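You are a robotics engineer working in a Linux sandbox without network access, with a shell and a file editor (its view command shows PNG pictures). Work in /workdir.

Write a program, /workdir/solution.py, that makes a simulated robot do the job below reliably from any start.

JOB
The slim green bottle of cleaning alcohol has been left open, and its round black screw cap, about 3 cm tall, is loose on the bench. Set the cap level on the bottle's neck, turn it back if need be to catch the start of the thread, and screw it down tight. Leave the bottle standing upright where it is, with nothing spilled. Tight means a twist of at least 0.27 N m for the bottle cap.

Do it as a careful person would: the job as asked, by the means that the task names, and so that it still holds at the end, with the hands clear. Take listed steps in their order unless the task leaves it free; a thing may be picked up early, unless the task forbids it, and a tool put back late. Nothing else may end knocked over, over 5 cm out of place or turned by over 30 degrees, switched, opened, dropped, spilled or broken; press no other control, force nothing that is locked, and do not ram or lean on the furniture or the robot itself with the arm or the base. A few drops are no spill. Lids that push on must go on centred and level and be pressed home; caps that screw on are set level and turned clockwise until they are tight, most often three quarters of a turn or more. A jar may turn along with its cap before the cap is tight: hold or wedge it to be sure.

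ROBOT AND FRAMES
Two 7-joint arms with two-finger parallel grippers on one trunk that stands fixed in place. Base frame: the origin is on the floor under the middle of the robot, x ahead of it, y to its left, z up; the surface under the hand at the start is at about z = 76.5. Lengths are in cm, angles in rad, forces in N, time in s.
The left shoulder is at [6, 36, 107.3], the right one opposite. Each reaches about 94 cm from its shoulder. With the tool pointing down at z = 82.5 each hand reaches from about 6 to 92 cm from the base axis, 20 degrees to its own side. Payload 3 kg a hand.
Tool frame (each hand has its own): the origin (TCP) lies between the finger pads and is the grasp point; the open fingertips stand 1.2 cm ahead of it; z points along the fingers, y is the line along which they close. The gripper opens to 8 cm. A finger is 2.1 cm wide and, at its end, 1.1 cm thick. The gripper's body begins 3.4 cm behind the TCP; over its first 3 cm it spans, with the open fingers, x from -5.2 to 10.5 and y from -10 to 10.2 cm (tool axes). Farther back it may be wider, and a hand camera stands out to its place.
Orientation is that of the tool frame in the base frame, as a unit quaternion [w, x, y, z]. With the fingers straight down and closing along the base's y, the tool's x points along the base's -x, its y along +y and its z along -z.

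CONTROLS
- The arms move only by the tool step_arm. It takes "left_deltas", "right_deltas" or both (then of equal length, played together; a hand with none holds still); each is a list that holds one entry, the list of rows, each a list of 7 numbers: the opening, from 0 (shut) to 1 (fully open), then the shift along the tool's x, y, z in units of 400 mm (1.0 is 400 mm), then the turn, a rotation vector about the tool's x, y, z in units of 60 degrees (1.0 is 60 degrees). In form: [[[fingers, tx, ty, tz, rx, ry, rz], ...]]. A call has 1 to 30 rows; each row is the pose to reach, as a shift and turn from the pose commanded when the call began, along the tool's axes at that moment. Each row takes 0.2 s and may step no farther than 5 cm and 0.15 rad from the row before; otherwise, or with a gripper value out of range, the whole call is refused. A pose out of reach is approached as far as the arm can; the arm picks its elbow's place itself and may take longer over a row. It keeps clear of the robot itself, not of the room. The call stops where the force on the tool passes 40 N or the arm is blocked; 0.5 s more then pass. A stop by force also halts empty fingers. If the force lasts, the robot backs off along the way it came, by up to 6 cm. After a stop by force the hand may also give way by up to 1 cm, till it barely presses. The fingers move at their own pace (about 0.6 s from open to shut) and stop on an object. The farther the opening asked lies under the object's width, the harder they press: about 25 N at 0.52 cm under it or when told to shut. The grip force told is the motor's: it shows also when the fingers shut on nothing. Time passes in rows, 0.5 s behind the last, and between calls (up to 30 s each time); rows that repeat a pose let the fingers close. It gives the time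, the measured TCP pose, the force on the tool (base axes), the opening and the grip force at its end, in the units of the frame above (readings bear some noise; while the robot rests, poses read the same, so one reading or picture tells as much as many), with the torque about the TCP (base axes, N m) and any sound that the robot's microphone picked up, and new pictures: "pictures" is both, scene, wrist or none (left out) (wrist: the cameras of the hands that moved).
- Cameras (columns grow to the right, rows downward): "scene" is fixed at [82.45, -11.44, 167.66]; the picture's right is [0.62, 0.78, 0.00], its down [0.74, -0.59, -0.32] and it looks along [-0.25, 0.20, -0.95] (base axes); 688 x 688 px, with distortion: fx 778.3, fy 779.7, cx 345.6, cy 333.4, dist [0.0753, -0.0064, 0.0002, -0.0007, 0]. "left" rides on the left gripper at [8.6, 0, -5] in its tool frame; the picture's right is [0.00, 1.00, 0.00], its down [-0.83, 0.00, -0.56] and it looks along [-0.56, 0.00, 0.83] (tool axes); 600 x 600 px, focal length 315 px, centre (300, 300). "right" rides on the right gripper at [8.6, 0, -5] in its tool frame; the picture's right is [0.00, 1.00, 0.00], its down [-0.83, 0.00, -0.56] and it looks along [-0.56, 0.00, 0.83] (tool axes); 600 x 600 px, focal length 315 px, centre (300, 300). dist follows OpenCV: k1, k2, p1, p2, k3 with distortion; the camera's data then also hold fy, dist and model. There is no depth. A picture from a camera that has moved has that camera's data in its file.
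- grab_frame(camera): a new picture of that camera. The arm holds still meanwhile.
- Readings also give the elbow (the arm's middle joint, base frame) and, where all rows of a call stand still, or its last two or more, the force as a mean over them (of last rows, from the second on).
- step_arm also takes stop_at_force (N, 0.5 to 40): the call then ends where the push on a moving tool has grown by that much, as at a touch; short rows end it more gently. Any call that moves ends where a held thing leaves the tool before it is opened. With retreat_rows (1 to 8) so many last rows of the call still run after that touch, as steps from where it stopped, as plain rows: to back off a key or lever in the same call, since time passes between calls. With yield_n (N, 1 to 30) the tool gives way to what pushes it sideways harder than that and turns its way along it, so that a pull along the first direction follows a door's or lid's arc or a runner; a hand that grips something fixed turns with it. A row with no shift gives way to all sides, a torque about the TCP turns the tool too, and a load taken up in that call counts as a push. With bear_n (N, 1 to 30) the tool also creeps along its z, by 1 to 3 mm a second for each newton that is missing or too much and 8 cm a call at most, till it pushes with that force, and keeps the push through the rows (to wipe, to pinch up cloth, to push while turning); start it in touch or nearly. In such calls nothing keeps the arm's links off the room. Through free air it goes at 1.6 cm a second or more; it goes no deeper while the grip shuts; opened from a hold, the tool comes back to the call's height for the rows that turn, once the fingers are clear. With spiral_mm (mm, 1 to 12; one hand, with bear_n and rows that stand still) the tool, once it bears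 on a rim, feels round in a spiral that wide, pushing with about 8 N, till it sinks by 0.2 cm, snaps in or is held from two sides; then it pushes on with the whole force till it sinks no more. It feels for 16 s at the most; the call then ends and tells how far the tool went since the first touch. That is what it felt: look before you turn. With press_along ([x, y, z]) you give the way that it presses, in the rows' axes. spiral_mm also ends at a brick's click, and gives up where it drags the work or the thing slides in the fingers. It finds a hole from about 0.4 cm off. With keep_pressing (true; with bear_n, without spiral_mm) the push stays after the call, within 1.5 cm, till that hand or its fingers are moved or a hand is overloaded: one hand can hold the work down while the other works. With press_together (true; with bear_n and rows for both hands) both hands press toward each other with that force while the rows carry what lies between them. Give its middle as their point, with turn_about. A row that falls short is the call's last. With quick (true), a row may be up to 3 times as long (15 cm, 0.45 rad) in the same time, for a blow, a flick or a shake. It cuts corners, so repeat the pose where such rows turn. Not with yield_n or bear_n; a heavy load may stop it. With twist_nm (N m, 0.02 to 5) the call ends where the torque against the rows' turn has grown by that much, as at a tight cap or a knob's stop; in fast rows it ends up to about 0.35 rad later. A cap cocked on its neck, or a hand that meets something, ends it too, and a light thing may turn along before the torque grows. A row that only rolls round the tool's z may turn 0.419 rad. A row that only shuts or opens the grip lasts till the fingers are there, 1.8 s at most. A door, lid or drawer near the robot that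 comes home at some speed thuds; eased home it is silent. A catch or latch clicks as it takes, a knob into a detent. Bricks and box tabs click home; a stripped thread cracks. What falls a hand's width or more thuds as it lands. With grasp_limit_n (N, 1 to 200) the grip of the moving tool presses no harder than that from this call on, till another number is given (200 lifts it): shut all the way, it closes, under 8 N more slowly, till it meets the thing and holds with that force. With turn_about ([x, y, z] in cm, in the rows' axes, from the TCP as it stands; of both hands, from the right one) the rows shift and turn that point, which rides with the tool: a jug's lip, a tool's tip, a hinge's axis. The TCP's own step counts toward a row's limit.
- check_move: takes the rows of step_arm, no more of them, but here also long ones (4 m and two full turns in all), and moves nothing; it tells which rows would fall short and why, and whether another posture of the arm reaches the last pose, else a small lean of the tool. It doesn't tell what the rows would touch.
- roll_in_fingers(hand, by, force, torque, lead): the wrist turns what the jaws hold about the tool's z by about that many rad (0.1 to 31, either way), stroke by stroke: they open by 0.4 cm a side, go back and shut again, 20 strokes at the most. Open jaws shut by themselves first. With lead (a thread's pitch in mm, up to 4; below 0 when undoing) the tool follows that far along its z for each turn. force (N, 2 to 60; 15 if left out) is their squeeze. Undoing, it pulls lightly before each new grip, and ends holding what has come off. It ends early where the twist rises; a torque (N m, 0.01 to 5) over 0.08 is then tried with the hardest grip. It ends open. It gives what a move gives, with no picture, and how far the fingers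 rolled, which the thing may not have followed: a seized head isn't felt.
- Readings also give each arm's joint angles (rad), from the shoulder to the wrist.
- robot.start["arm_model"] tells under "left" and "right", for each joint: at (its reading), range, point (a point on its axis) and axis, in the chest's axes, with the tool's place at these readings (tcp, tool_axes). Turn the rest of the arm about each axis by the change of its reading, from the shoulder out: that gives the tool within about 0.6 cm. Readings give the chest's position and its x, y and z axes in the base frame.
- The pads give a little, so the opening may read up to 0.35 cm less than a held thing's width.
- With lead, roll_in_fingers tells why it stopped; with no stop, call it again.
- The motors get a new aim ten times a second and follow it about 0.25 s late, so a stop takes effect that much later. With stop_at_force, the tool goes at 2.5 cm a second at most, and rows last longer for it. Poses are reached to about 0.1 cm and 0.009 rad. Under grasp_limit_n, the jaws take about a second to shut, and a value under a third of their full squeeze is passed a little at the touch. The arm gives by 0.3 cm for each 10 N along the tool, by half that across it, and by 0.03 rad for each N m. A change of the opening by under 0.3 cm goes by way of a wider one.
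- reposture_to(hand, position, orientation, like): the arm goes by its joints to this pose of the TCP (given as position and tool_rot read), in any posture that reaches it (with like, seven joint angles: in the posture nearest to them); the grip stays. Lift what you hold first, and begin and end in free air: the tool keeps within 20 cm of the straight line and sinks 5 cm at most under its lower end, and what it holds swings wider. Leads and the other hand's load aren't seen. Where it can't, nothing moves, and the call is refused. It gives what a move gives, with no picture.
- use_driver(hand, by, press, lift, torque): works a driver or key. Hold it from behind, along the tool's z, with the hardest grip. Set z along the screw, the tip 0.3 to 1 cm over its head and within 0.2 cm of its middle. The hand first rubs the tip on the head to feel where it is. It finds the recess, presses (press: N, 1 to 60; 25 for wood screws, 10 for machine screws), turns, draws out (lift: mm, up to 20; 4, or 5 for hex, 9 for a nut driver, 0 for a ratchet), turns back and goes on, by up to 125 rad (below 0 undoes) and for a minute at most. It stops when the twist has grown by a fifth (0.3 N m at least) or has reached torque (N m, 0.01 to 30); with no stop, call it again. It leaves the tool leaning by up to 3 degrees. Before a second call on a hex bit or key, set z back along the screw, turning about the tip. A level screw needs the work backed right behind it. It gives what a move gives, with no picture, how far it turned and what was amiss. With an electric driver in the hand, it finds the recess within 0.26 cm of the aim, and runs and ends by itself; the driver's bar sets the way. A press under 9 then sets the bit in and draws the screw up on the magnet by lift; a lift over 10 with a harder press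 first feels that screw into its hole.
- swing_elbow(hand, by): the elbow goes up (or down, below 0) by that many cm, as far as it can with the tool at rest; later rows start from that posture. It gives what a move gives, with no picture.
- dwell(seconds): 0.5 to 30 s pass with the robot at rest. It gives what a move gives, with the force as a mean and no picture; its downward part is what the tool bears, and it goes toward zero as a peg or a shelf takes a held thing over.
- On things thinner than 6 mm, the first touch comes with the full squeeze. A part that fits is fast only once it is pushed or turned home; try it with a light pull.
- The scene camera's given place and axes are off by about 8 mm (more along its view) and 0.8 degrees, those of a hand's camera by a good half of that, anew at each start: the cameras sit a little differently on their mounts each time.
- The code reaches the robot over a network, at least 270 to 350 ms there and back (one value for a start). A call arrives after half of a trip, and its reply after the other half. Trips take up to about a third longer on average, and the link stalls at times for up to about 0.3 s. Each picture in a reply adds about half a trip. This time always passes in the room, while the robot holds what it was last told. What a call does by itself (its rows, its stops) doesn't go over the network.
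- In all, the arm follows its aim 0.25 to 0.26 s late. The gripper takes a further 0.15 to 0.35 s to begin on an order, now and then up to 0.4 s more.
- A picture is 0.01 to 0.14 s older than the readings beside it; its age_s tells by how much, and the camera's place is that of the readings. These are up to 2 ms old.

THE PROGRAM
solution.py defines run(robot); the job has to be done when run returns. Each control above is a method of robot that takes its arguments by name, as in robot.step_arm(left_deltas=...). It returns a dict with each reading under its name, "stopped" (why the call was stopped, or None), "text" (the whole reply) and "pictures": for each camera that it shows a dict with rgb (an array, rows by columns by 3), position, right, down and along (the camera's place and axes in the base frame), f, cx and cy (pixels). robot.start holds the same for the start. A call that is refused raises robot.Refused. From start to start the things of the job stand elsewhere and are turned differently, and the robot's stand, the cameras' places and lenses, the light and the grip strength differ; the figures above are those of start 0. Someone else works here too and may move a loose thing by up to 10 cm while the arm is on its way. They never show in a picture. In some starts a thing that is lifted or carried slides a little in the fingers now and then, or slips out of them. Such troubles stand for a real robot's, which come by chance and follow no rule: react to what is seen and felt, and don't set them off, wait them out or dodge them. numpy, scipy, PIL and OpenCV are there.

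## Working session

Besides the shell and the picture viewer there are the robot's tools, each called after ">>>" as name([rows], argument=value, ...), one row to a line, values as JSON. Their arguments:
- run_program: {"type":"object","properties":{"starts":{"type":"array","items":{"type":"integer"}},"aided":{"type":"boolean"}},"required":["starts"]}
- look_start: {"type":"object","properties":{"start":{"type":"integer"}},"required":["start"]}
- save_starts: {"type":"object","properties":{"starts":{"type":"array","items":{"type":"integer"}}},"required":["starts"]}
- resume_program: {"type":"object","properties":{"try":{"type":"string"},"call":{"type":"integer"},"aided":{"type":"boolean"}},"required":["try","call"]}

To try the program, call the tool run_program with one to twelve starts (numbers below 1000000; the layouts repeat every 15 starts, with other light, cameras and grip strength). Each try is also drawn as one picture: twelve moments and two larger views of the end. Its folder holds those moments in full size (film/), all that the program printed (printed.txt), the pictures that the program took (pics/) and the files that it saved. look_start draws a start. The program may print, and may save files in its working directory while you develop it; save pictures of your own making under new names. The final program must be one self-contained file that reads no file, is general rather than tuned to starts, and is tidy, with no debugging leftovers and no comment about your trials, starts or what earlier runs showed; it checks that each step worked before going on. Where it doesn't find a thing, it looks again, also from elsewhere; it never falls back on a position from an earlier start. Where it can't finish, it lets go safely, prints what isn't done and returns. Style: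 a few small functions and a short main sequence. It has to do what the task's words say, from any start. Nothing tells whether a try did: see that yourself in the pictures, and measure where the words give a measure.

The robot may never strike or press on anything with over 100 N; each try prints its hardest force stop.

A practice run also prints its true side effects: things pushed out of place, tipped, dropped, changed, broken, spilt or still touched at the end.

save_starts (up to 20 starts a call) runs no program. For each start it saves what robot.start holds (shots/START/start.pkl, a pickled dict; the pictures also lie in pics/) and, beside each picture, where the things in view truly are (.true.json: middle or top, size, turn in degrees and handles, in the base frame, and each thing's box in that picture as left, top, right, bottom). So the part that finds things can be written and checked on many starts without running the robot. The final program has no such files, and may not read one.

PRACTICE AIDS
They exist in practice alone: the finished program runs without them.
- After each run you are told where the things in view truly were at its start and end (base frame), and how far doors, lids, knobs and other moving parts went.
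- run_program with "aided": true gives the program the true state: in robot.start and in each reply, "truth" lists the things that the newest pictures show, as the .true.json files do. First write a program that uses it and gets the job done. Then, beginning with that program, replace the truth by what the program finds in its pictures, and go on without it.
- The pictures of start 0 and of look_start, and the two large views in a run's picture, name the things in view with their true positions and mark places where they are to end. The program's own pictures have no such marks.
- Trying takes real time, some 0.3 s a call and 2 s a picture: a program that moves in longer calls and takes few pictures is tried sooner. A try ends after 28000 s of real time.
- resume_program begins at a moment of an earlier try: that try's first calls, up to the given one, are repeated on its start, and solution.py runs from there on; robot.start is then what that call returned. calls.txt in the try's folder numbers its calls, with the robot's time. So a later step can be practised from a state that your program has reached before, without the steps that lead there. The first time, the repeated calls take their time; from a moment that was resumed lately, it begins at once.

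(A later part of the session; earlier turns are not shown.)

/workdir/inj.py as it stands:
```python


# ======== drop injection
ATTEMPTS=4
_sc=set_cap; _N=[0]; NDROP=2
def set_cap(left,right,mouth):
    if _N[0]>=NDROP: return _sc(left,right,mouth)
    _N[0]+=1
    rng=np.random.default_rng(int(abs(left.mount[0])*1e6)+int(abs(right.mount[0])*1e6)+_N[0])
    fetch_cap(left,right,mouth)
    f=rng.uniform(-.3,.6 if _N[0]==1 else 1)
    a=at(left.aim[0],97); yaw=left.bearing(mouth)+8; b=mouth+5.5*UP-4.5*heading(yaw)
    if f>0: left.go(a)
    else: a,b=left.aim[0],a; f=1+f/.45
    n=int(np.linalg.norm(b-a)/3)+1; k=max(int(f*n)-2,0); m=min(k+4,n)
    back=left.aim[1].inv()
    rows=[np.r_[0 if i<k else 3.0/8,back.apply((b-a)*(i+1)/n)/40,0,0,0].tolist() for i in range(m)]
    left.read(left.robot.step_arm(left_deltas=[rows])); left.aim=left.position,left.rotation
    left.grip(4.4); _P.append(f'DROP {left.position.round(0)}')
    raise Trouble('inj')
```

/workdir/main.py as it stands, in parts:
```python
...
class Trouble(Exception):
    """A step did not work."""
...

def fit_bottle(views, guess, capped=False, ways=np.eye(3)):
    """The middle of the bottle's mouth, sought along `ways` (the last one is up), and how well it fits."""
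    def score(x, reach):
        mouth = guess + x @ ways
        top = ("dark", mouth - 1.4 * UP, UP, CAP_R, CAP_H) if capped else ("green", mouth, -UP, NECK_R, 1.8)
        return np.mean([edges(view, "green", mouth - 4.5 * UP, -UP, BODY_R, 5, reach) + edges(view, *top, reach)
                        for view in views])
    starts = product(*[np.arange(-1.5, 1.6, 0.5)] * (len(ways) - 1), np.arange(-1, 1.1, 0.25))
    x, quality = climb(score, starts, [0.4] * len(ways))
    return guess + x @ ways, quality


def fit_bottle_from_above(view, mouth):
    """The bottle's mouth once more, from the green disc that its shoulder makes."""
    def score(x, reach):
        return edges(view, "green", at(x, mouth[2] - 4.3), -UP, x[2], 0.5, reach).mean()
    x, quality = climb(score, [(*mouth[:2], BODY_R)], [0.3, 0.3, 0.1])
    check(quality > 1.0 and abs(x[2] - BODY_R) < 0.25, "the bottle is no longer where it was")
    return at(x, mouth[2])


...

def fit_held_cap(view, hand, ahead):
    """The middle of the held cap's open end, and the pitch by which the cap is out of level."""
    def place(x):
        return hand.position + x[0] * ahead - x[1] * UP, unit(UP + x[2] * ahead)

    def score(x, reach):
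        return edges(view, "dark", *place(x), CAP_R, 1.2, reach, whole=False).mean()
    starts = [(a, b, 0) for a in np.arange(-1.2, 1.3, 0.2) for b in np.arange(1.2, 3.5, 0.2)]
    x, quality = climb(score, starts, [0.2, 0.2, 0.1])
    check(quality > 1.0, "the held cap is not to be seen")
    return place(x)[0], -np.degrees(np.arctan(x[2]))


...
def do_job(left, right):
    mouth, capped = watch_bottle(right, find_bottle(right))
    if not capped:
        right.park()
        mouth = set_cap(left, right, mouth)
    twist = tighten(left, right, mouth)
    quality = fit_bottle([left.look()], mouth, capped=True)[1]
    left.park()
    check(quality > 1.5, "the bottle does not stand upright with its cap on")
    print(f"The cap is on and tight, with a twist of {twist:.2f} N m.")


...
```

>>> run_program(starts=[7,12,13,14,16,19])

```text
start 7: the program ran to its end; ended at 232 s after 130 calls; force stops 0; side effects: none; picture: runs/033_start7/film.png
truly, at the start (base frame, cm): alcohol bottle middle [71.3, -1.9, 84.0], turned -122.0 degrees; short stand iron plug middle [48.7, -23.0, 80.1], turned 90.0 degrees; spring stand iron plug middle [48.7, -29.0, 80.1], turned 90.0 degrees; spring stand iron cord middle [62.1, -19.8, 78.0]; spare led board middle [67.0, -15.1, 79.3], turned -93.0 degrees; short stand iron cord middle [63.1, -21.3, 77.1]; flux brush middle [64.1, -23.9, 77.0], turned -85.0 degrees; spare bulb diffuser middle [69.5, -23.0, 78.3], turned -90.0 degrees; iron strip switch middle [48.6, -17.5, 78.1], turned to -12.0 degrees (shut -12.0, open 12.0); worn green sponge middle [61.8, -11.2, 78.0]; spare led bulb middle [70.9, -15.3, 78.4], turned -93.0 degrees; plastic tub middle [82.8, -19.5, 84.0], turned -90.0 degrees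; teal sponge middle [64.7, -3.6, 78.3]; broken plug shell middle [73.5, -9.3, 77.0], turned -40.0 degrees; multimeter dial middle [77.4, 24.6, 79.8], turned to 345.0 degrees (shut 0.0, open 345.0); bottle cap middle [57.0, 25.0, 76.5], turned -90.0 degrees
truly, at the end (base frame, cm): alcohol bottle middle [71.4, -1.9, 84.0], turned -122.0 degrees; thread seal tape spool middle [61.1, 37.0, 76.3], turned -90.0 degrees; multimeter dial middle [77.4, 24.6, 79.8], turned to 345.0 degrees (shut 0.0, open 345.0); orange screwdriver middle [89.0, 34.0, 82.4], turned 12.0 degrees; multimeter power button middle [80.8, 27.3, 80.2], slid to -0.0 (shut 0.0, open 0.2); spare bulb diffuser middle [69.5, -23.0, 78.3], turned -90.0 degrees; spring stand iron plug middle [48.7, -29.0, 80.1], turned 90.0 degrees; bridge rectifier middle [61.2, 31.0, 75.2], turned -98.0 degrees; amber screwdriver middle [61.4, 44.3, 75.7], turned -151.0 degrees; socket board switch middle [97.2, -26.5, 101.1], turned to 12.0 degrees (shut -12.0, open 12.0); flux brush middle [64.1, -23.9, 77.0], turned -85.0 degrees; faulty led bulb middle [62.5, 50.2, 76.9], turned -104.0 degrees; precision screwdriver middle [73.0, 43.5, 75.7], turned -103.0 degrees; red test probe middle [54.4, 39.6, 75.5], turned 97.0 degrees; spring stand iron cord middle [62.1, -19.8, 78.0]; short stand iron cord middle [63.1, -21.3, 77.1]
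truly, parts that move: iron strip switch turns from -12 (shut) to 12 (open) degrees: -12 at the start, -12 to -12 on the way, -12 at the end; multimeter dial turns from 0 (shut) to 345 (open) degrees: 345 at the start, 345 to 345 on the way, 345 at the end; multimeter power button slides from 0 (shut) to 2 (open) mm: -0 at the start, -0 to -0 on the way, -0 at the end; spring stand iron heat wheel turns from 0 (shut) to 270 (open) degrees: 162 at the start, 162 to 162 on the way, 162 at the end; short stand iron heat wheel turns from 0 (shut) to 270 (open) degrees: 162 at the start, 162 to 162 on the way, 162 at the end; pump release button slides from 0 (shut) to 3 (open) mm: -0 at the start, -0 to -0 on the way, -0 at the end; pump plunger slides from 0 (shut) to 40 (open) mm: 38 at the start, 38 to 38 on the way, 38 at the end; tweezer leaf turns from 0 (shut) to 4 (open) degrees: -0 at the start, -0 to -0 on the way, -0 at the end
The cap is on and tight, with a twist of 0.38 N m.
cap dark [56.9 25.  76.4] up | open -0.05 | G [-162.  -35.] | taps 6 [0. 0.] | turn 150 | turn 115 maxF 4

start 12: the program ran to its end; ended at 244 s after 135 calls; force stops 0; side effects: none; picture: runs/033_start12/film.png
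truly, at the start (base frame, cm): alcohol bottle middle [76.6, -9.2, 84.0], turned -90.0 degrees; tweezer leaf middle [53.1, 25.9, 75.4], turned to -0.0 degrees (shut 0.0, open 4.0); tweezers middle [52.9, 27.2, 75.5], turned 76.0 degrees; bottle cap middle [62.0, 20.0, 76.5], turned -90.0 degrees; short stand iron plug middle [53.7, -28.0, 80.1], turned 90.0 degrees; red test probe middle [59.4, 34.6, 75.5], turned 97.0 degrees; spring stand iron plug middle [53.7, -34.0, 80.1], turned 90.0 degrees; red probe lead middle [55.5, 36.2, 75.3]; bridge rectifier middle [66.2, 26.0, 75.2], turned -98.0 degrees; desoldering pump middle [65.7, 12.5, 76.3], turned -173.0 degrees; thread seal tape spool middle [66.1, 32.0, 76.3], turned -90.0 degrees; driver chip middle [53.3, 38.0, 75.1], turned -50.0 degrees; iron strip switch middle [53.6, -22.5, 78.1], turned to -12.0 degrees (shut -12.0, open 12.0); pump release button middle [69.6, 13.0, 77.5], slid to -0.0 (shut 0.0, open 0.3); amber screwdriver middle [66.4, 39.3, 75.7], turned -151.0 degrees; empty bulb housing middle [60.0, 2.8, 76.9], turned 71.0 degrees
truly, at the end (base frame, cm): alcohol bottle middle [76.7, -9.1, 84.0], turned -90.0 degrees; spring stand iron plug middle [53.7, -34.0, 80.1], turned 90.0 degrees; short stand iron plug middle [53.7, -28.0, 80.1], turned 90.0 degrees; spare bulb diffuser middle [74.5, -28.0, 78.3], turned -90.0 degrees; spring stand iron cord middle [67.1, -24.8, 78.0]; thread seal tape spool middle [66.1, 32.0, 76.3], turned -90.0 degrees; flux brush middle [69.1, -28.9, 77.0], turned -85.0 degrees; faulty led board middle [63.7, 46.2, 77.8], turned -104.0 degrees; amber screwdriver middle [66.4, 39.3, 75.7], turned -151.0 degrees; faulty led bulb middle [67.5, 45.2, 76.9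], turned -104.0 degrees; short stand iron cord middle [68.1, -26.3, 77.1]; red test probe middle [59.4, 34.6, 75.5], turned 97.0 degrees; bottle cap middle [76.7, -9.1, 91.4], turned -29.0 degrees; spare led board middle [72.0, -20.1, 79.3], turned -93.0 degrees; bridge rectifier middle [66.2, 26.0, 75.2], turned -98.0 degrees; red probe lead middle [55.5, 36.2, 75.3]
truly, parts that move: tweezer leaf turns from 0 (shut) to 4 (open) degrees: -0 at the start, -0 to -0 on the way, -0 at the end; iron strip switch turns from -12 (shut) to 12 (open) degrees: -12 at the start, -12 to -12 on the way, -12 at the end; pump release button slides from 0 (shut) to 3 (open) mm: -0 at the start, -0 to -0 on the way, -0 at the end; spring stand iron heat wheel turns from 0 (shut) to 270 (open) degrees: 162 at the start, 162 to 162 on the way, 162 at the end; short stand iron heat wheel turns from 0 (shut) to 270 (open) degrees: 162 at the start, 162 to 162 on the way, 162 at the end; pump plunger slides from 0 (shut) to 40 (open) mm: 38 at the start, 38 to 38 on the way, 38 at the end; multimeter dial turns from 0 (shut) to 345 (open) degrees: 345 at the start, 345 to 345 on the way, 345 at the end; multimeter power button slides from 0 (shut) to 2 (open) mm: -0 at the start, -0 to -0 on the way, -0 at the end
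The cap is on and tight, with a twist of 0.41 N m.
cap dark [62.  20.  76.3] up | open -0.02 | G [-166.  -35.] | taps 11 [-0.01 -0.04] | turn 150 | turn 115 maxF 5

start 13: the program ran to its end; ended at 238 s after 130 calls; force stops 0; side effects: none; picture: runs/033_start13/film.png
truly, at the start (base frame, cm): alcohol bottle middle [76.6, -9.2, 84.0], turned -90.0 degrees; bottle cap middle [62.0, 20.0, 76.5], turned -90.0 degrees; tweezer leaf middle [53.2, 25.9, 75.4], turned to -0.0 degrees (shut 0.0, open 4.0); tweezers middle [52.9, 27.2, 75.5], turned 76.0 degrees; short stand iron plug middle [53.7, -28.0, 80.1], turned 90.0 degrees; spare led board middle [72.0, -20.1, 79.3], turned -93.0 degrees; spring stand iron cord middle [67.1, -24.8, 78.0]; spring stand iron plug middle [53.7, -34.0, 80.1], turned 90.0 degrees; worn green sponge middle [66.8, -16.2, 78.0]; desoldering pump middle [65.7, 12.5, 76.3], turned -173.0 degrees; iron strip switch middle [53.6, -22.5, 78.1], turned to -12.0 degrees (shut -12.0, open 12.0); short stand iron cord middle [68.1, -26.3, 77.1]; pump release button middle [69.6, 12.9, 77.5], slid to -0.0 (shut 0.0, open 0.3); spare led bulb middle [75.9, -20.3, 78.4], turned -93.0 degrees; spare bulb diffuser middle [74.5, -28.0, 78.3], turned -90.0 degrees; empty bulb housing middle [60.0, 2.8, 76.9], turned 71.0 degrees
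truly, at the end (base frame, cm): alcohol bottle middle [76.7, -9.2, 84.0], turned -90.0 degrees; spring stand iron plug middle [53.7, -34.0, 80.1], turned 90.0 degrees; short stand iron plug middle [53.7, -28.0, 80.1], turned 90.0 degrees; thread seal tape spool middle [66.1, 32.0, 76.3], turned -90.0 degrees; faulty led board middle [63.7, 46.2, 77.8], turned -104.0 degrees; spare bulb diffuser middle [74.5, -28.0, 78.3], turned -90.0 degrees; spring stand iron cord middle [67.1, -24.8, 78.0]; flux brush middle [69.1, -28.9, 77.0], turned -85.0 degrees; amber screwdriver middle [66.4, 39.3, 75.7], turned -151.0 degrees; faulty led bulb middle [67.5, 45.2, 76.9], turned -104.0 degrees; short stand iron cord middle [68.1, -26.3, 77.1]; red test probe middle [59.4, 34.6, 75.5], turned 97.0 degrees; bottle cap middle [76.7, -9.2, 91.4], turned -30.0 degrees; spare led board middle [72.0, -20.1, 79.3], turned -93.0 degrees; bridge rectifier middle [66.2, 26.0, 75.2], turned -98.0 degrees; red probe lead middle [55.5, 36.2, 75.3]
truly, parts that move: tweezer leaf turns from 0 (shut) to 4 (open) degrees: -0 at the start, -0 to -0 on the way, -0 at the end; iron strip switch turns from -12 (shut) to 12 (open) degrees: -12 at the start, -12 to -12 on the way, -12 at the end; pump release button slides from 0 (shut) to 3 (open) mm: -0 at the start, -0 to -0 on the way, -0 at the end; spring stand iron heat wheel turns from 0 (shut) to 270 (open) degrees: 162 at the start, 162 to 162 on the way, 162 at the end; short stand iron heat wheel turns from 0 (shut) to 270 (open) degrees: 162 at the start, 162 to 162 on the way, 162 at the end; pump plunger slides from 0 (shut) to 40 (open) mm: 38 at the start, 38 to 38 on the way, 38 at the end; multimeter dial turns from 0 (shut)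 to 345 (open) degrees: 345 at the start, 345 to 345 on the way, 345 at the end; multimeter power button slides from 0 (shut) to 2 (open) mm: -0 at the start, -0 to -0 on the way, -0 at the end
The cap is on and tight, with a twist of 0.38 N m.
cap dark [62.1 20.  76.2] up | open 0.03 | G [-166.  -35.] | taps 7 [0.03 0.02] | turn 150 | turn 112 maxF 4

start 14: the program ran to its end; ended at 235 s after 132 calls; force stops 0; side effects: none; picture: runs/033_start14/film.png
truly, at the start (base frame, cm): alcohol bottle middle [76.6, -9.2, 84.0], turned -90.0 degrees; short stand iron plug middle [53.7, -28.0, 80.1], turned 90.0 degrees; iron strip switch middle [53.6, -22.5, 78.1], turned to -12.0 degrees (shut -12.0, open 12.0); worn green sponge middle [66.8, -16.2, 78.0]; spring stand iron plug middle [53.7, -34.0, 80.1], turned 90.0 degrees; spring stand iron cord middle [67.1, -24.8, 78.0]; spare led board middle [72.0, -20.1, 79.3], turned -93.0 degrees; teal sponge middle [69.7, -8.6, 78.3]; short stand iron cord middle [68.1, -26.3, 77.1]; flux brush middle [69.1, -28.9, 77.0], turned -85.0 degrees; spare led bulb middle [75.9, -20.3, 78.4], turned -93.0 degrees; spare bulb diffuser middle [74.5, -28.0, 78.3], turned -90.0 degrees; empty bulb housing middle [60.0, 2.8, 76.9], turned 71.0 degrees; broken plug shell middle [78.5, -14.3, 77.0], turned -40.0 degrees; tweezers middle [52.9, 27.2, 75.5], turned 76.0 degrees; tweezer leaf middle [53.2, 25.9, 75.4], turned to -0.0 degrees (shut 0.0, open 4.0)
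truly, at the end (base frame, cm): alcohol bottle middle [76.7, -9.3, 84.0], turned -90.0 degrees; spring stand iron plug middle [53.7, -34.0, 80.1], turned 90.0 degrees; short stand iron plug middle [53.7, -28.0, 80.1], turned 90.0 degrees; spare bulb diffuser middle [74.5, -28.0, 78.3], turned -90.0 degrees; thread seal tape spool middle [66.1, 32.0, 76.3], turned -90.0 degrees; faulty led board middle [63.7, 46.2, 77.8], turned -104.0 degrees; flux brush middle [69.1, -28.9, 77.0], turned -85.0 degrees; spring stand iron cord middle [67.1, -24.8, 78.0]; amber screwdriver middle [66.4, 39.3, 75.7], turned -151.0 degrees; faulty led bulb middle [67.5, 45.2, 76.9], turned -104.0 degrees; short stand iron cord middle [68.1, -26.3, 77.1]; red test probe middle [59.4, 34.6, 75.5], turned 97.0 degrees; bottle cap middle [76.7, -9.3, 91.4], turned -31.0 degrees; spare led board middle [72.0, -20.1, 79.3], turned -93.0 degrees; bridge rectifier middle [66.2, 26.0, 75.2], turned -98.0 degrees; red probe lead middle [55.5, 36.2, 75.3]
truly, parts that move: iron strip switch turns from -12 (shut) to 12 (open) degrees: -12 at the start, -12 to -12 on the way, -12 at the end; tweezer leaf turns from 0 (shut) to 4 (open) degrees: -0 at the start, -0 to -0 on the way, -0 at the end; spring stand iron heat wheel turns from 0 (shut) to 270 (open) degrees: 162 at the start, 162 to 162 on the way, 162 at the end; short stand iron heat wheel turns from 0 (shut) to 270 (open) degrees: 162 at the start, 162 to 162 on the way, 162 at the end; pump release button slides from 0 (shut) to 3 (open) mm: -0 at the start, -0 to -0 on the way, -0 at the end; pump plunger slides from 0 (shut) to 40 (open) mm: 38 at the start, 38 to 38 on the way, 38 at the end; multimeter dial turns from 0 (shut)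 to 345 (open) degrees: 345 at the start, 345 to 345 on the way, 345 at the end; multimeter power button slides from 0 (shut) to 2 (open) mm: -0 at the start, -0 to -0 on the way, -0 at the end
The cap is on and tight, with a twist of 0.40 N m.
cap dark [62.  20.  76.3] up | open -0.01 | G [-166.  -35.] | taps 8 [-0.06  0.04] | turn 150 | turn 115 maxF 5

start 16: the program ran to its end; ended at 242 s after 131 calls; force stops 0; side effects: none; picture: runs/033_start16/film.png
truly, at the start (base frame, cm): alcohol bottle middle [71.6, -1.8, 84.0], turned 178.0 degrees; short stand iron plug middle [48.7, -23.0, 80.1], turned 90.0 degrees; spring stand iron plug middle [48.7, -29.0, 80.1], turned 90.0 degrees; iron strip switch middle [48.6, -17.5, 78.1], turned to -12.0 degrees (shut -12.0, open 12.0); tweezers middle [47.9, 32.2, 75.5], turned 76.0 degrees; tweezer leaf middle [48.2, 30.9, 75.4], turned to -0.0 degrees (shut 0.0, open 4.0); spring stand iron cord middle [62.1, -19.8, 78.0]; bottle cap middle [57.0, 25.0, 76.5], turned -90.0 degrees; worn green sponge middle [61.8, -11.2, 78.0]; short stand iron cord middle [63.1, -21.3, 77.1]; red probe lead middle [50.5, 41.2, 75.3]; red test probe middle [54.4, 39.6, 75.5], turned 97.0 degrees; spare led board middle [67.0, -15.1, 79.3], turned -93.0 degrees; flux brush middle [64.1, -23.9, 77.0], turned -85.0 degrees; driver chip middle [48.3, 43.0, 75.1], turned -50.0 degrees; thread seal tape spool middle [61.1, 37.0, 76.3], turned -90.0 degrees
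truly, at the end (base frame, cm): alcohol bottle middle [71.5, -1.7, 84.0], turned 179.0 degrees; thread seal tape spool middle [61.1, 37.0, 76.3], turned -90.0 degrees; spare bulb diffuser middle [69.5, -23.0, 78.3], turned -90.0 degrees; multimeter dial middle [77.4, 24.6, 79.8], turned to 345.0 degrees (shut 0.0, open 345.0); yellow screwdriver middle [88.7, 38.0, 82.2], turned 1.0 degrees; orange screwdriver middle [89.0, 34.0, 82.4], turned 12.0 degrees; multimeter power button middle [80.8, 27.3, 80.2], slid to -0.0 (shut 0.0, open 0.2); spring stand iron plug middle [48.7, -29.0, 80.1], turned 90.0 degrees; bridge rectifier middle [61.2, 31.0, 75.2], turned -98.0 degrees; flux brush middle [64.1, -23.9, 77.0], turned -85.0 degrees; socket board switch middle [97.2, -26.5, 101.1], turned to 12.0 degrees (shut -12.0, open 12.0); amber screwdriver middle [61.4, 44.3, 75.7], turned -151.0 degrees; spring stand iron cord middle [62.1, -19.8, 78.0]; short stand iron cord middle [63.1, -21.3, 77.1]; faulty led bulb middle [62.5, 50.2, 76.9], turned -104.0 degrees; precision screwdriver middle [73.0, 43.5, 75.7], turned -103.0 degrees
truly, parts that move: iron strip switch turns from -12 (shut) to 12 (open) degrees: -12 at the start, -12 to -12 on the way, -12 at the end; tweezer leaf turns from 0 (shut) to 4 (open) degrees: -0 at the start, -0 to -0 on the way, -0 at the end; multimeter dial turns from 0 (shut) to 345 (open) degrees: 345 at the start, 345 to 345 on the way, 345 at the end; multimeter power button slides from 0 (shut) to 2 (open) mm: -0 at the start, -0 to -0 on the way, -0 at the end; spring stand iron heat wheel turns from 0 (shut) to 270 (open) degrees: 162 at the start, 162 to 162 on the way, 162 at the end; short stand iron heat wheel turns from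 0 (shut) to 270 (open) degrees: 162 at the start, 162 to 162 on the way, 162 at the end; pump release button slides from 0 (shut) to 3 (open) mm: -0 at the start, -0 to -0 on the way, -0 at the end; pump plunger slides from 0 (shut) to 40 (open) mm: 38 at the start, 38 to 38 on the way, 38 at the end
The cap is on and tight, with a twist of 0.40 N m.
cap dark [57.  25.1 76.2] up | open -0.04 | G [-162.  -35.] | taps 7 [0.   0.03] | turn 150 | turn 115 maxF 6

start 19: the program ran to its end; ended at 238 s after 131 calls; force stops 0; side effects: none; picture: runs/033_start19/film.png
truly, at the start (base frame, cm): alcohol bottle middle [71.3, -12.7, 84.0], turned -72.0 degrees; short stand iron plug middle [48.7, -33.0, 80.1], turned 90.0 degrees; spring stand iron plug middle [48.7, -39.0, 80.1], turned 90.0 degrees; bottle cap middle [57.0, 15.0, 76.5], turned -90.0 degrees; spring stand iron cord middle [62.1, -29.8, 78.0]; short stand iron cord middle [63.1, -31.3, 77.1]; flux brush middle [64.1, -33.9, 77.0], turned -85.0 degrees; spare led board middle [67.0, -25.1, 79.3], turned -93.0 degrees; spare bulb diffuser middle [69.5, -33.0, 78.3], turned -90.0 degrees; tweezer leaf middle [48.2, 20.9, 75.4], turned to -0.0 degrees (shut 0.0, open 4.0); tweezers middle [47.9, 22.2, 75.5], turned 76.0 degrees; desoldering pump middle [60.7, 7.5, 76.3], turned -173.0 degrees; iron strip switch middle [48.6, -27.5, 78.1], turned to -12.0 degrees (shut -12.0, open 12.0); pump release button middle [64.6, 7.9, 77.5], slid to -0.0 (shut 0.0, open 0.3); worn green sponge middle [61.8, -21.2, 78.0]; spare led bulb middle [70.9, -25.3, 78.4], turned -93.0 degrees
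truly, at the end (base frame, cm): alcohol bottle middle [71.3, -12.7, 84.0], turned -75.0 degrees; bottle cap middle [71.3, -12.7, 91.4], turned -32.0 degrees; spare bulb diffuser middle [69.5, -33.0, 78.3], turned -90.0 degrees; spring stand iron cord middle [62.1, -29.8, 78.0]; spare led board middle [67.0, -25.1, 79.3], turned -93.0 degrees; plastic tub middle [82.8, -29.5, 84.0], turned -90.0 degrees; flux brush middle [64.1, -33.9, 77.0], turned -85.0 degrees; faulty led bulb middle [62.5, 40.2, 76.9], turned -104.0 degrees; faulty led board middle [58.7, 41.2, 77.8], turned -104.0 degrees; short stand iron cord middle [63.1, -31.3, 77.1]; spare led bulb middle [70.9, -25.3, 78.4], turned -93.0 degrees; short stand iron plug middle [48.7, -33.0, 80.1], turned 90.0 degrees; spring stand iron plug middle [48.7, -39.0, 80.1], turned 90.0 degrees; socket board switch middle [97.2, -36.5, 101.1], turned to 12.0 degrees (shut -12.0, open 12.0); amber screwdriver middle [61.4, 34.3, 75.7], turned -151.0 degrees; precision screwdriver middle [73.0, 33.5, 75.7], turned -103.0 degrees
truly, parts that move: tweezer leaf turns from 0 (shut) to 4 (open) degrees: -0 at the start, -0 to -0 on the way, -0 at the end; iron strip switch turns from -12 (shut) to 12 (open) degrees: -12 at the start, -12 to -12 on the way, -12 at the end; pump release button slides from 0 (shut) to 3 (open) mm: -0 at the start, -0 to -0 on the way, -0 at the end; spring stand iron heat wheel turns from 0 (shut) to 270 (open) degrees: 162 at the start, 162 to 162 on the way, 162 at the end; short stand iron heat wheel turns from 0 (shut) to 270 (open) degrees: 162 at the start, 162 to 162 on the way, 162 at the end; dc supply voltage knob turns from 0 (shut) to 270 (open) degrees: 20 at the start, 20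 to 20 on the way, 20 at the end; multimeter dial turns from 0 (shut) to 345 (open) degrees: 345 at the start, 345 to 345 on the way, 345 at the end; pump plunger slides from 0 (shut) to 40 (open) mm: 38 at the start, 38 to 38 on the way, 38 at the end
The cap is on and tight, with a twist of 0.39 N m.
cap dark [57.  15.  76.4] up | open -0.02 | G [-173.  -35.] | taps 7 [-0.03 -0.05] | turn 150 | turn 115 maxF 5
```

View /workdir/runs/033_start12/film.png

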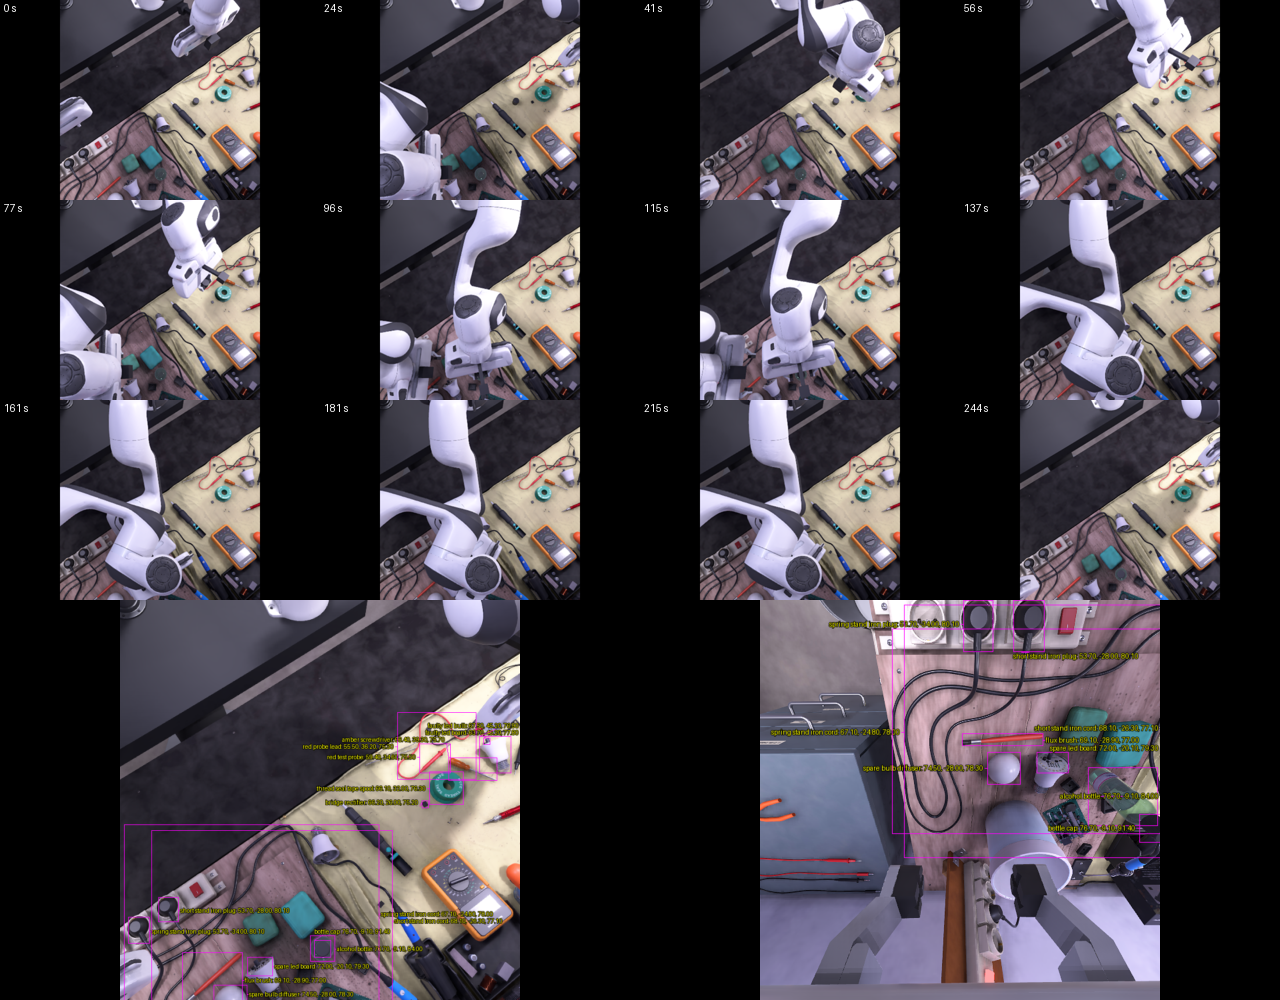

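```bash
cd /workdir; for s in 7 12 13 14 16 19; do grep -E '^## (twists|fit_bottle|fit_held)' runs/033_start$s/log.txt | sed 's/^## //; s/fit_bottle_from_above/above/; s/fit_bottle/B/; s/fit_held_cap/H/' | tr '\n' ';' ; echo; done
```

```text
B [71.26 -1.73 91.4 ] 1.24;B [71.34 -1.78 91.45] 1.85;B [71.26 -1.73 90.67] 0.96;B [71.34 -1.78 91.44] 1.93;B [71.24 -1.72 90.01] 1.45;above [71.34 -1.89  2.  ] 1.29;H [-0.09  1.98 -0.01] 2.09;B [71.29 -1.86 91.42] 1.84;B [71.4  -1.87 91.47] 2.49;twists 1 1 -1 1 3 6 2 6 -4 -1 4 1 0 -2 -1;twists -1 -3 0 -2 -2 1 -2 -1 0 13 21 24 32 35 40;B [71.66 -1.82 91.11] 2.58;
B [76.74 -9.08 91.54] 1.43;B [76.73 -9.08 91.55] 1.93;B [76.75 -9.1  91.81] 0.99;B [76.75 -9.09 91.53] 1.87;B [76.8  -9.13 90.09] 1.27;above [76.68 -9.16  2.01] 1.35;H [-0.02  1.86 -0.01] 2.29;B [76.68 -9.16 91.48] 1.90;B [76.78 -9.11 91.5 ] 2.48;twists -1 -3 3 0 -3 0 4 -2 -1 -3 4 -1 0 1 -1;twists -2 1 3 1 1 -1 -1 0 2 18 20 30 34 38 44;B [76.96 -9.1  91.11] 2.54;
B [76.73 -9.18 91.53] 1.50;B [76.72 -9.18 91.56] 1.96;B [76.75 -9.2  91.91] 1.03;B [76.74 -9.19 91.52] 2.01;B [76.76 -9.21 90.82] 1.09;above [76.64 -9.24  2.04] 1.40;H [-0.07  1.96  0.01] 2.41;B [76.68 -9.26 91.48] 1.96;B [76.8  -9.23 91.49] 2.70;twists 1 6 0 -1 1 0 0 1 0 5 1 2 0 -2 0;twists -2 -2 -4 3 1 -2 3 2 2 24 29 33 35 42;B [76.96 -9.25 91.16] 2.45;
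B [76.55 -9.2  91.61] 1.48;B [76.54 -9.19 91.56] 1.91;B [76.57 -9.22 92.16] 0.97;B [76.54 -9.19 91.5 ] 1.86;B [76.59 -9.23 90.08] 1.34;above [76.63 -9.27  2.05] 1.53;H [0.13 2.   0.02] 2.22;B [76.51 -9.21 91.45] 1.83;B [76.69 -9.25 91.52] 2.60;twists 1 0 1 3 0 0 4 -2 4 2 1 -1 1 2 2;twists 3 0 2 0 0 0 1 1 -1 20 22 29 34 33 47;B [76.91 -9.23 91.18] 2.67;
B [71.64 -1.72 91.55] 1.31;B [71.58 -1.68 91.51] 2.03;B [71.49 -1.62 90.13] 1.44;B [71.61 -1.7  91.47] 2.07;B [71.53 -1.65 90.17] 1.55;above [71.68 -1.82  2.07] 1.51;H [ 0.    2.05 -0.02] 2.18;B [71.55 -1.77 91.4 ] 1.98;B [71.42 -1.69 91.47] 2.22;twists -1 1 7 1 3 3 0 0 1 2 -1 -5 -2 2 0;twists 0 -3 0 2 3 -1 2 2 0 17 20 28 32 38 43;B [70.53 -1.68 91.47] 1.63;
B [ 71.35 -12.74  91.55] 1.24;B [ 71.36 -12.75  91.49] 2.05;B [ 71.36 -12.75  91.85] 0.95;B [ 71.37 -12.76  91.43] 2.08;B [ 71.37 -12.77  92.07] 0.96;above [ 71.34 -12.7    2.07] 1.44;H [-0.07  2.2  -0.01] 2.47;B [ 71.39 -12.73  91.46] 2.01;B [ 71.42 -12.72  91.48] 2.84;twists -3 0 -2 2 2 1 -1 -3 -1 1 0 -4 -3 5 0;twists 4 5 4 -1 -2 -2 3 2 -2 15 22 31 36 35 43;B [ 71.36 -12.59  91.18] 2.75;
```

```bash
cd /workdir && sed -i 's/check(quality > 1.5, "the bottle does not stand upright with its cap on")/check(quality > 1.2, "the bottle does not stand upright with its cap on")/' main.py && cat > inj2.py <<'EOF'

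ATTEMPTS=5
_tg=tighten; _M=[0]
def tighten(*a):
    r=_tg(*a); _M[0]+=1
    if _M[0]==1: raise Trouble('inj2 %.2f'%r)
    return r
EOF
cat main.py tail.py inj.py inj2.py > solution.py; python -c "import solution"
```

```text
(no output)
```

>>> run_program(starts=[0,1,4,3], aided=true)

```text
start 0: the program ran to its end; ended at 1117 s after 541 calls; force stops 0; side effects: none; picture: runs/034_start0/film.png
truly, at the start (base frame, cm): alcohol bottle middle [81.4, -8.3, 84.0], turned 169.0 degrees; short stand iron plug middle [58.7, -28.0, 80.1], turned 90.0 degrees; iron strip switch middle [58.6, -22.5, 78.1], turned to -12.0 degrees (shut -12.0, open 12.0); worn green sponge middle [71.8, -16.2, 78.0]; spring stand iron cord middle [72.1, -24.8, 78.0]; spring stand iron plug middle [58.7, -34.0, 80.1], turned 90.0 degrees; spare led board middle [77.0, -20.1, 79.3], turned -93.0 degrees; short stand iron cord middle [73.1, -26.3, 77.1]; flux brush middle [74.1, -28.9, 77.0], turned -85.0 degrees; spare led bulb middle [80.9, -20.3, 78.4], turned -93.0 degrees; teal sponge middle [74.7, -8.6, 78.3]; red test probe middle [64.4, 34.6, 75.5], turned 97.0 degrees; spare bulb diffuser middle [79.5, -28.0, 78.3], turned -90.0 degrees; red probe lead middle [60.5, 36.2, 75.3]; tweezer leaf middle [58.2, 25.9, 75.4], turned to -0.0 degrees (shut 0.0, open 4.0); tweezers middle [57.9, 27.2, 75.5], turned 76.0 degrees
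truly, at the end (base frame, cm): alcohol bottle middle [81.3, -8.0, 84.0], turned 170.0 degrees; spring stand iron plug middle [58.7, -34.0, 80.1], turned 90.0 degrees; short stand iron plug middle [58.7, -28.0, 80.1], turned 90.0 degrees; faulty led board middle [68.7, 46.2, 77.8], turned -104.0 degrees; thread seal tape spool middle [71.1, 32.0, 76.3], turned -90.0 degrees; amber screwdriver middle [71.4, 39.3, 75.7], turned -151.0 degrees; red test probe middle [64.4, 34.6, 75.5], turned 97.0 degrees; spring stand iron cord middle [72.1, -24.8, 78.0]; faulty led bulb middle [72.5, 45.2, 76.9], turned -104.0 degrees; flux brush middle [74.1, -28.9, 77.0], turned -85.0 degrees; red probe lead middle [60.5, 36.2, 75.3]; short stand iron cord middle [73.1, -26.3, 77.1]; spare bulb diffuser middle [79.5, -28.0, 78.3], turned -90.0 degrees; driver chip middle [58.3, 38.0, 75.1], turned -50.0 degrees; iron strip switch middle [58.6, -22.5, 78.1], turned to -12.0 degrees (shut -12.0, open 12.0); black probe lead middle [64.7, 46.9, 75.4]
truly, parts that move: iron strip switch turns from -12 (shut) to 12 (open) degrees: -12 at the start, -12 to -12 on the way, -12 at the end; tweezer leaf turns from 0 (shut) to 4 (open) degrees: -0 at the start, -0 to -0 on the way, -0 at the end; spring stand iron heat wheel turns from 0 (shut) to 270 (open) degrees: 162 at the start, 162 to 162 on the way, 162 at the end; short stand iron heat wheel turns from 0 (shut) to 270 (open) degrees: 162 at the start, 162 to 162 on the way, 162 at the end; pump release button slides from 0 (shut) to 3 (open) mm: -0 at the start, -0 to -0 on the way, -0 at the end; pump plunger slides from 0 (shut) to 40 (open) mm: 38 at the start, 38 to 38 on the way, 38 at the end; multimeter dial turns from 0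 (shut) to 345 (open) degrees: 345 at the start, 345 to 345 on the way, 345 at the end; multimeter power button slides from 0 (shut) to 2 (open) mm: -0 at the start, -0 to -0 on the way, -0 at the end
Trouble: inj.
Trouble: inj.
Trouble: the cap does not come to stand.
Trouble: inj2 0.44.
The cap is on and tight, with a twist of 0.39 N m.
cap dark [67.  19.9 76.4] up | TRUE [67.0, 20.0, 76.5] y-90.0 t0 | open -0.03 | G [-164.  -35.] | DROP [67. 20. 94.] | cap dark [66.9 20.  76.3] up | open 0.07 | G [-164.  -35.] | DROP [71.  9. 97.] | cap dark [67.1 21.  76.2] [ 0.27 -0.96] | TRUE [67.1, 21.1, 76.3] y-164.0 t90 | open -0.02 | G [-74.  15.] | STOP t271.0 [67. 22. 95.] the held thing left th | put -52 | cap dark [66.  24.4 76.5] up | TRUE [66.0, 24.4, 76.5] y132.0 t180 | G [-161.   -5.] | STOP z78.1 | put -4 | open 0.86 | G [-165.   15.] | STOP z77.5 | put -52 | cap dark [66.8 19.7 76.2] [0.96 0.26] | TRUE [66.8, 19.8, 76.3] y105.0 t90 | open -0.03 | G [-165.   15.] | STOP t474.8 [67. 20. 94.] the held thing left th | put -52 | cap dark [67.8 20.4 76.1] [0.93 0.38] | TRUE [67.8, 20.4, 76.3] y112.0 t90 | open 0.79 | G [22. 15.] | STOP z77.6 | put -52 | cap dark [66.4 19.9 76.4] up | TRUE [66.5, 19.9, 76.5] y-76.0 t0 | open 0.01 | G [-165.  -35.] | taps 9 [0.04 0.1 ] | turn 150 | turn 115 | turn 10 | turn -350 | turn 229 maxF 6

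start 1: the program ran to its end; ended at 1227 s after 565 calls; force stops 1, the hardest at 40 N; side effects: alcohol/cap was dropped, not set down; picture: runs/034_start1/film.png
truly, at the start (base frame, cm): alcohol bottle middle [71.6, -1.8, 84.0], turned 178.0 degrees; bottle cap middle [57.0, 25.0, 76.5], turned -90.0 degrees; tweezer leaf middle [48.2, 30.9, 75.4], turned to -0.0 degrees (shut 0.0, open 4.0); tweezers middle [47.9, 32.2, 75.5], turned 76.0 degrees; red test probe middle [54.4, 39.6, 75.5], turned 97.0 degrees; thread seal tape spool middle [61.1, 37.0, 76.3], turned -90.0 degrees; red probe lead middle [50.5, 41.2, 75.3]; bridge rectifier middle [61.2, 31.0, 75.2], turned -98.0 degrees; amber screwdriver middle [61.4, 44.3, 75.7], turned -151.0 degrees; driver chip middle [48.3, 43.0, 75.1], turned -50.0 degrees; desoldering pump middle [60.7, 17.5, 76.3], turned -173.0 degrees; faulty led board middle [58.7, 51.2, 77.8], turned -104.0 degrees; pump release button middle [64.6, 17.9, 77.5], slid to -0.0 (shut 0.0, open 0.3); faulty led bulb middle [62.5, 50.2, 76.9], turned -104.0 degrees; pump plunger middle [66.3, 18.1, 76.6], slid to 3.8 (shut 0.0, open 4.0); black probe lead middle [54.7, 51.9, 75.4]
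truly, at the end (base frame, cm): alcohol bottle middle [71.5, -1.9, 84.0], turned -173.0 degrees; thread seal tape spool middle [61.2, 37.2, 76.3], turned -92.0 degrees; multimeter dial middle [77.3, 24.5, 79.7], turned to 345.0 degrees (shut 0.0, open 345.0); multimeter power button middle [80.7, 27.3, 80.2], slid to -0.0 (shut 0.0, open 0.2); orange screwdriver middle [89.0, 34.0, 82.4], turned 12.0 degrees; spare bulb diffuser middle [69.5, -23.0, 78.3], turned -90.0 degrees; bridge rectifier middle [61.2, 31.0, 75.2], turned -98.0 degrees; spring stand iron plug middle [48.7, -29.0, 80.1], turned 90.0 degrees; amber screwdriver middle [61.4, 44.3, 75.7], turned -151.0 degrees; flux brush middle [64.1, -23.9, 77.0], turned -85.0 degrees; socket board switch middle [97.2, -26.5, 101.1], turned to 12.0 degrees (shut -12.0, open 12.0); faulty led bulb middle [62.5, 50.2, 76.9], turned -104.0 degrees; precision screwdriver middle [73.0, 43.5, 75.7], turned -103.0 degrees; red test probe middle [54.4, 39.6, 75.5], turned 97.0 degrees; faulty led board middle [58.7, 51.2, 77.8], turned -104.0 degrees; short stand iron cord middle [63.1, -21.3, 77.1]
truly, parts that move: tweezer leaf turns from 0 (shut) to 4 (open) degrees: -0 at the start, -0 to -0 on the way, -0 at the end; pump release button slides from 0 (shut) to 3 (open) mm: -0 at the start, -0 to -0 on the way, -0 at the end; pump plunger slides from 0 (shut) to 40 (open) mm: 38 at the start, 38 to 38 on the way, 38 at the end; multimeter dial turns from 0 (shut) to 345 (open) degrees: 345 at the start, 345 to 345 on the way, 345 at the end; multimeter power button slides from 0 (shut) to 2 (open) mm: -0 at the start, -0 to -0 on the way, -0 at the end; spring stand iron heat wheel turns from 0 (shut) to 270 (open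) degrees: 162 at the start, 162 to 162 on the way, 162 at the end; short stand iron heat wheel turns from 0 (shut) to 270 (open) degrees: 162 at the start, 162 to 162 on the way, 162 at the end; iron strip switch turns from -12 (shut) to 12 (open) degrees: -12 at the start, -12 to -12 on the way, -12 at the end
Trouble: inj.
Trouble: inj.
Trouble: inj2 0.39.
The cap is on and tight, with a twist of 0.39 N m.
cap dark [57.  25.  76.5] up | TRUE [57.0, 25.0, 76.5] y-90.0 t0 | open -0.05 | G [-162.  -35.] | DROP [62. 12. 97.] | cap new [57.1 34.8 76.3] up | TRUE [57.1, 34.7, 76.5] y-34.0 t180 | STOP z78.4 | G [-181.  -25.] | STOP z78.4 | put -25 | TRUE [57.0, 25.1, 76.5] y-15.0 t180 | open 1.23 | G [-162.   15.] | STOP z77.5 | put -52 | cap dark [56.8 24.9 76.3] [0.95 0.31] | TRUE [56.8, 24.9, 76.3] y-72.0 t90 | open -0.03 | G [-162.   15.] | STOP z77.5 | put -52 | cap dark [56.7 24.8 76.5] up | TRUE [56.7, 24.8, 76.5] y-138.0 t0 | open 0.06 | G [-162.  -35.] | DROP [63. 10. 97.] | cap new [64.2  7.2 77. ] up | TRUE [64.2, 7.0, 76.8] y-33.0 t162 | G [-87.  -5.] | STOP z78.5 | put -4 | cap dark [57.4 25.1 76.5] up | TRUE [57.3, 25.1, 76.5] y-110.0 t180 | open 1.17 | G [-162.   15.] | STOP z77.3 | put -52 | TRUE [56.7, 24.7, 76.3] y-72.0 t90 | open -0.03 | G [-162.   15.] | STOP z77.5 | put -52 | cap dark [56.6 24.8 76.5] up | TRUE [56.6, 24.8, 76.5] y-26.0 t0 | open 0.03 | G [-162.  -35.] | taps 15 [0.01 0.05] | taps 7 [ 0.01 -0.  ] | turn 150 | turn 112 | turn 10 | turn -350 | turn 229 maxF 6

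start 4: the program ran to its end; ended at 809 s after 419 calls; force stops 0; side effects: none; picture: runs/034_start4/film.png
truly, at the start (base frame, cm): alcohol bottle middle [71.3, -12.7, 84.0], turned -72.0 degrees; short stand iron plug middle [48.7, -33.0, 80.1], turned 90.0 degrees; spring stand iron cord middle [62.1, -29.8, 78.0]; worn green sponge middle [61.8, -21.2, 78.0]; iron strip switch middle [48.6, -27.5, 78.1], turned to -12.0 degrees (shut -12.0, open 12.0); spare led board middle [67.0, -25.1, 79.3], turned -93.0 degrees; spring stand iron plug middle [48.7, -39.0, 80.1], turned 90.0 degrees; short stand iron cord middle [63.1, -31.3, 77.1]; bottle cap middle [57.0, 15.0, 76.5], turned -90.0 degrees; flux brush middle [64.1, -33.9, 77.0], turned -85.0 degrees; spare led bulb middle [70.9, -25.3, 78.4], turned -93.0 degrees; spare bulb diffuser middle [69.5, -33.0, 78.3], turned -90.0 degrees; teal sponge middle [64.7, -13.6, 78.3]; thread seal tape spool middle [61.1, 27.0, 76.3], turned -90.0 degrees; bridge rectifier middle [61.2, 21.0, 75.2], turned -98.0 degrees; tweezer leaf middle [48.2, 20.9, 75.4], turned to -0.0 degrees (shut 0.0, open 4.0)
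truly, at the end (base frame, cm): alcohol bottle middle [71.2, -12.7, 84.0], turned -77.0 degrees; bottle cap middle [71.2, -12.7, 91.4], turned -29.0 degrees; spare bulb diffuser middle [69.5, -33.0, 78.3], turned -90.0 degrees; spring stand iron cord middle [62.1, -29.8, 78.0]; spare led board middle [67.0, -25.1, 79.3], turned -93.0 degrees; plastic tub middle [82.8, -29.5, 84.0], turned -90.0 degrees; flux brush middle [64.1, -33.9, 77.0], turned -85.0 degrees; short stand iron cord middle [63.1, -31.3, 77.1]; faulty led bulb middle [62.5, 40.2, 76.9], turned -104.0 degrees; faulty led board middle [58.7, 41.2, 77.8], turned -104.0 degrees; spare led bulb middle [70.9, -25.3, 78.4], turned -93.0 degrees; socket board switch middle [97.2, -36.5, 101.1], turned to 12.0 degrees (shut -12.0, open 12.0); precision screwdriver middle [73.0, 33.5, 75.7], turned -103.0 degrees; amber screwdriver middle [61.4, 34.3, 75.7], turned -151.0 degrees; thread seal tape spool middle [61.1, 27.0, 76.3], turned -90.0 degrees; yellow screwdriver middle [88.7, 28.0, 82.2], turned 1.0 degrees
truly, parts that move: iron strip switch turns from -12 (shut) to 12 (open) degrees: -12 at the start, -12 to -12 on the way, -12 at the end; tweezer leaf turns from 0 (shut) to 4 (open) degrees: -0 at the start, -0 to -0 on the way, -0 at the end; spring stand iron heat wheel turns from 0 (shut) to 270 (open) degrees: 162 at the start, 162 to 162 on the way, 162 at the end; short stand iron heat wheel turns from 0 (shut) to 270 (open) degrees: 162 at the start, 162 to 162 on the way, 162 at the end; dc supply voltage knob turns from 0 (shut) to 270 (open) degrees: 20 at the start, 20 to 20 on the way, 20 at the end; multimeter dial turns from 0 (shut) to 345 (open) degrees: 345 at the start, 345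 to 345 on the way, 345 at the end; pump release button slides from 0 (shut) to 3 (open) mm: -0 at the start, -0 to -0 on the way, -0 at the end; multimeter power button slides from 0 (shut) to 2 (open) mm: -0 at the start, -0 to -0 on the way, -0 at the end
Trouble: inj.
Trouble: inj.
Trouble: inj2 0.44.
The cap is on and tight, with a twist of 0.40 N m.
cap dark [57.  15.  76.4] up | TRUE [57.0, 15.0, 76.5] y-90.0 t0 | open -0.01 | G [-172.  -35.] | DROP [64. -3. 97.] | cap dark [61.7  3.3 76.4] up | TRUE [61.6, 3.3, 76.5] y-90.0 t0 | STOP z79.9 | STOP z80.4 | G [-61.  -5.] | STOP z78.0 | put -4 | cap dark [56.9 14.9 76.3] up | TRUE [56.9, 15.0, 76.5] y158.0 t0 | open -0.00 | G [-172.  -35.] | DROP [57. 15. 91.] | open -0.00 | G [-173.  -35.] | taps 10 [-0.1  -0.01] | turn 150 | turn 121 | turn 10 | turn -350 | turn 229 maxF 5

start 3: the program ran to its end; ended at 738 s after 385 calls; force stops 0; side effects: none; picture: runs/034_start3/film.png
truly, at the start (base frame, cm): alcohol bottle middle [76.8, -1.8, 84.0], turned -109.0 degrees; short stand iron plug middle [53.7, -23.0, 80.1], turned 90.0 degrees; iron strip switch middle [53.6, -17.5, 78.1], turned to -12.0 degrees (shut -12.0, open 12.0); spring stand iron plug middle [53.7, -29.0, 80.1], turned 90.0 degrees; worn green sponge middle [66.8, -11.2, 78.0]; spring stand iron cord middle [67.1, -19.8, 78.0]; spare led board middle [72.0, -15.1, 79.3], turned -93.0 degrees; short stand iron cord middle [68.1, -21.3, 77.1]; teal sponge middle [69.7, -3.6, 78.3]; flux brush middle [69.1, -23.9, 77.0], turned -85.0 degrees; spare led bulb middle [75.9, -15.3, 78.4], turned -93.0 degrees; spare bulb diffuser middle [74.5, -23.0, 78.3], turned -90.0 degrees; empty bulb housing middle [60.0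, 7.8, 76.9], turned 71.0 degrees; broken plug shell middle [78.5, -9.3, 77.0], turned -40.0 degrees; tweezers middle [52.9, 32.2, 75.5], turned 76.0 degrees; tweezer leaf middle [53.1, 30.9, 75.4], turned to -0.0 degrees (shut 0.0, open 4.0)
truly, at the end (base frame, cm): alcohol bottle middle [76.3, -1.8, 84.0], turned -120.0 degrees; spring stand iron plug middle [53.7, -29.0, 80.1], turned 90.0 degrees; thread seal tape spool middle [66.1, 37.0, 76.3], turned -90.0 degrees; short stand iron plug middle [53.7, -23.0, 80.1], turned 90.0 degrees; amber screwdriver middle [66.4, 44.3, 75.7], turned -151.0 degrees; bridge rectifier middle [66.2, 31.0, 75.2], turned -98.0 degrees; red test probe middle [59.4, 39.6, 75.5], turned 97.0 degrees; spare bulb diffuser middle [74.5, -23.0, 78.3], turned -90.0 degrees; flux brush middle [69.1, -23.9, 77.0], turned -85.0 degrees; faulty led board middle [63.7, 51.2, 77.8], turned -104.0 degrees; faulty led bulb middle [67.5, 50.2, 76.9], turned -104.0 degrees; spring stand iron cord middle [67.1, -19.7, 78.0]; short stand iron cord middle [68.1, -21.3, 77.1]; red probe lead middle [55.5, 41.2, 75.3]; multimeter dial middle [82.3, 24.6, 79.8], turned to 345.0 degrees (shut 0.0, open 345.0); tweezer leaf middle [53.1, 30.9, 75.4], turned to -0.0 degrees (shut 0.0, open 4.0)
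truly, parts that move: iron strip switch turns from -12 (shut) to 12 (open) degrees: -12 at the start, -12 to -12 on the way, -12 at the end; tweezer leaf turns from 0 (shut) to 4 (open) degrees: -0 at the start, -0 to -0 on the way, -0 at the end; spring stand iron heat wheel turns from 0 (shut) to 270 (open) degrees: 162 at the start, 162 to 162 on the way, 162 at the end; multimeter dial turns from 0 (shut) to 345 (open) degrees: 345 at the start, 345 to 345 on the way, 345 at the end; pump release button slides from 0 (shut) to 3 (open) mm: -0 at the start, -0 to -0 on the way, -0 at the end; pump plunger slides from 0 (shut) to 40 (open) mm: 38 at the start, 38 to 38 on the way, 38 at the end; short stand iron heat wheel turns from 0 (shut) to 270 (open) degrees: 162 at the start, 162 to 162 on the way, 162 at the end; multimeter power button slides from 0 (shut) to 2 (open) mm: -0 at the start, -0 to -0 on the way, -0 at the end
Trouble: inj.
Trouble: the left hand was stopped.
Trouble: inj2 0.39.
The cap is on and tight, with a twist of 0.37 N m.
cap dark [62.  25.  76.2] up | TRUE [62.0, 25.0, 76.5] y-90.0 t0 | open -0.05 | G [-161.  -35.] | DROP [66. 15. 97.] | cap dark [63.2 22.7 76.3] up | TRUE [63.2, 22.8, 76.5] y-90.0 t0 | open -0.01 | STOP z77.5 | G [-163.  -35.] | STOP t168.2 [63. 23. 95.] the held thing left th | cap dark [63.6 22.7 76.2] up | TRUE [63.6, 22.7, 76.5] y-70.0 t0 | open 0.01 | STOP z77.6 | G [-133.  -35.] | taps 7 [0.03 0.04] | turn 150 | turn 115 | turn 10 | turn -350 | turn 232 maxF 6
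```

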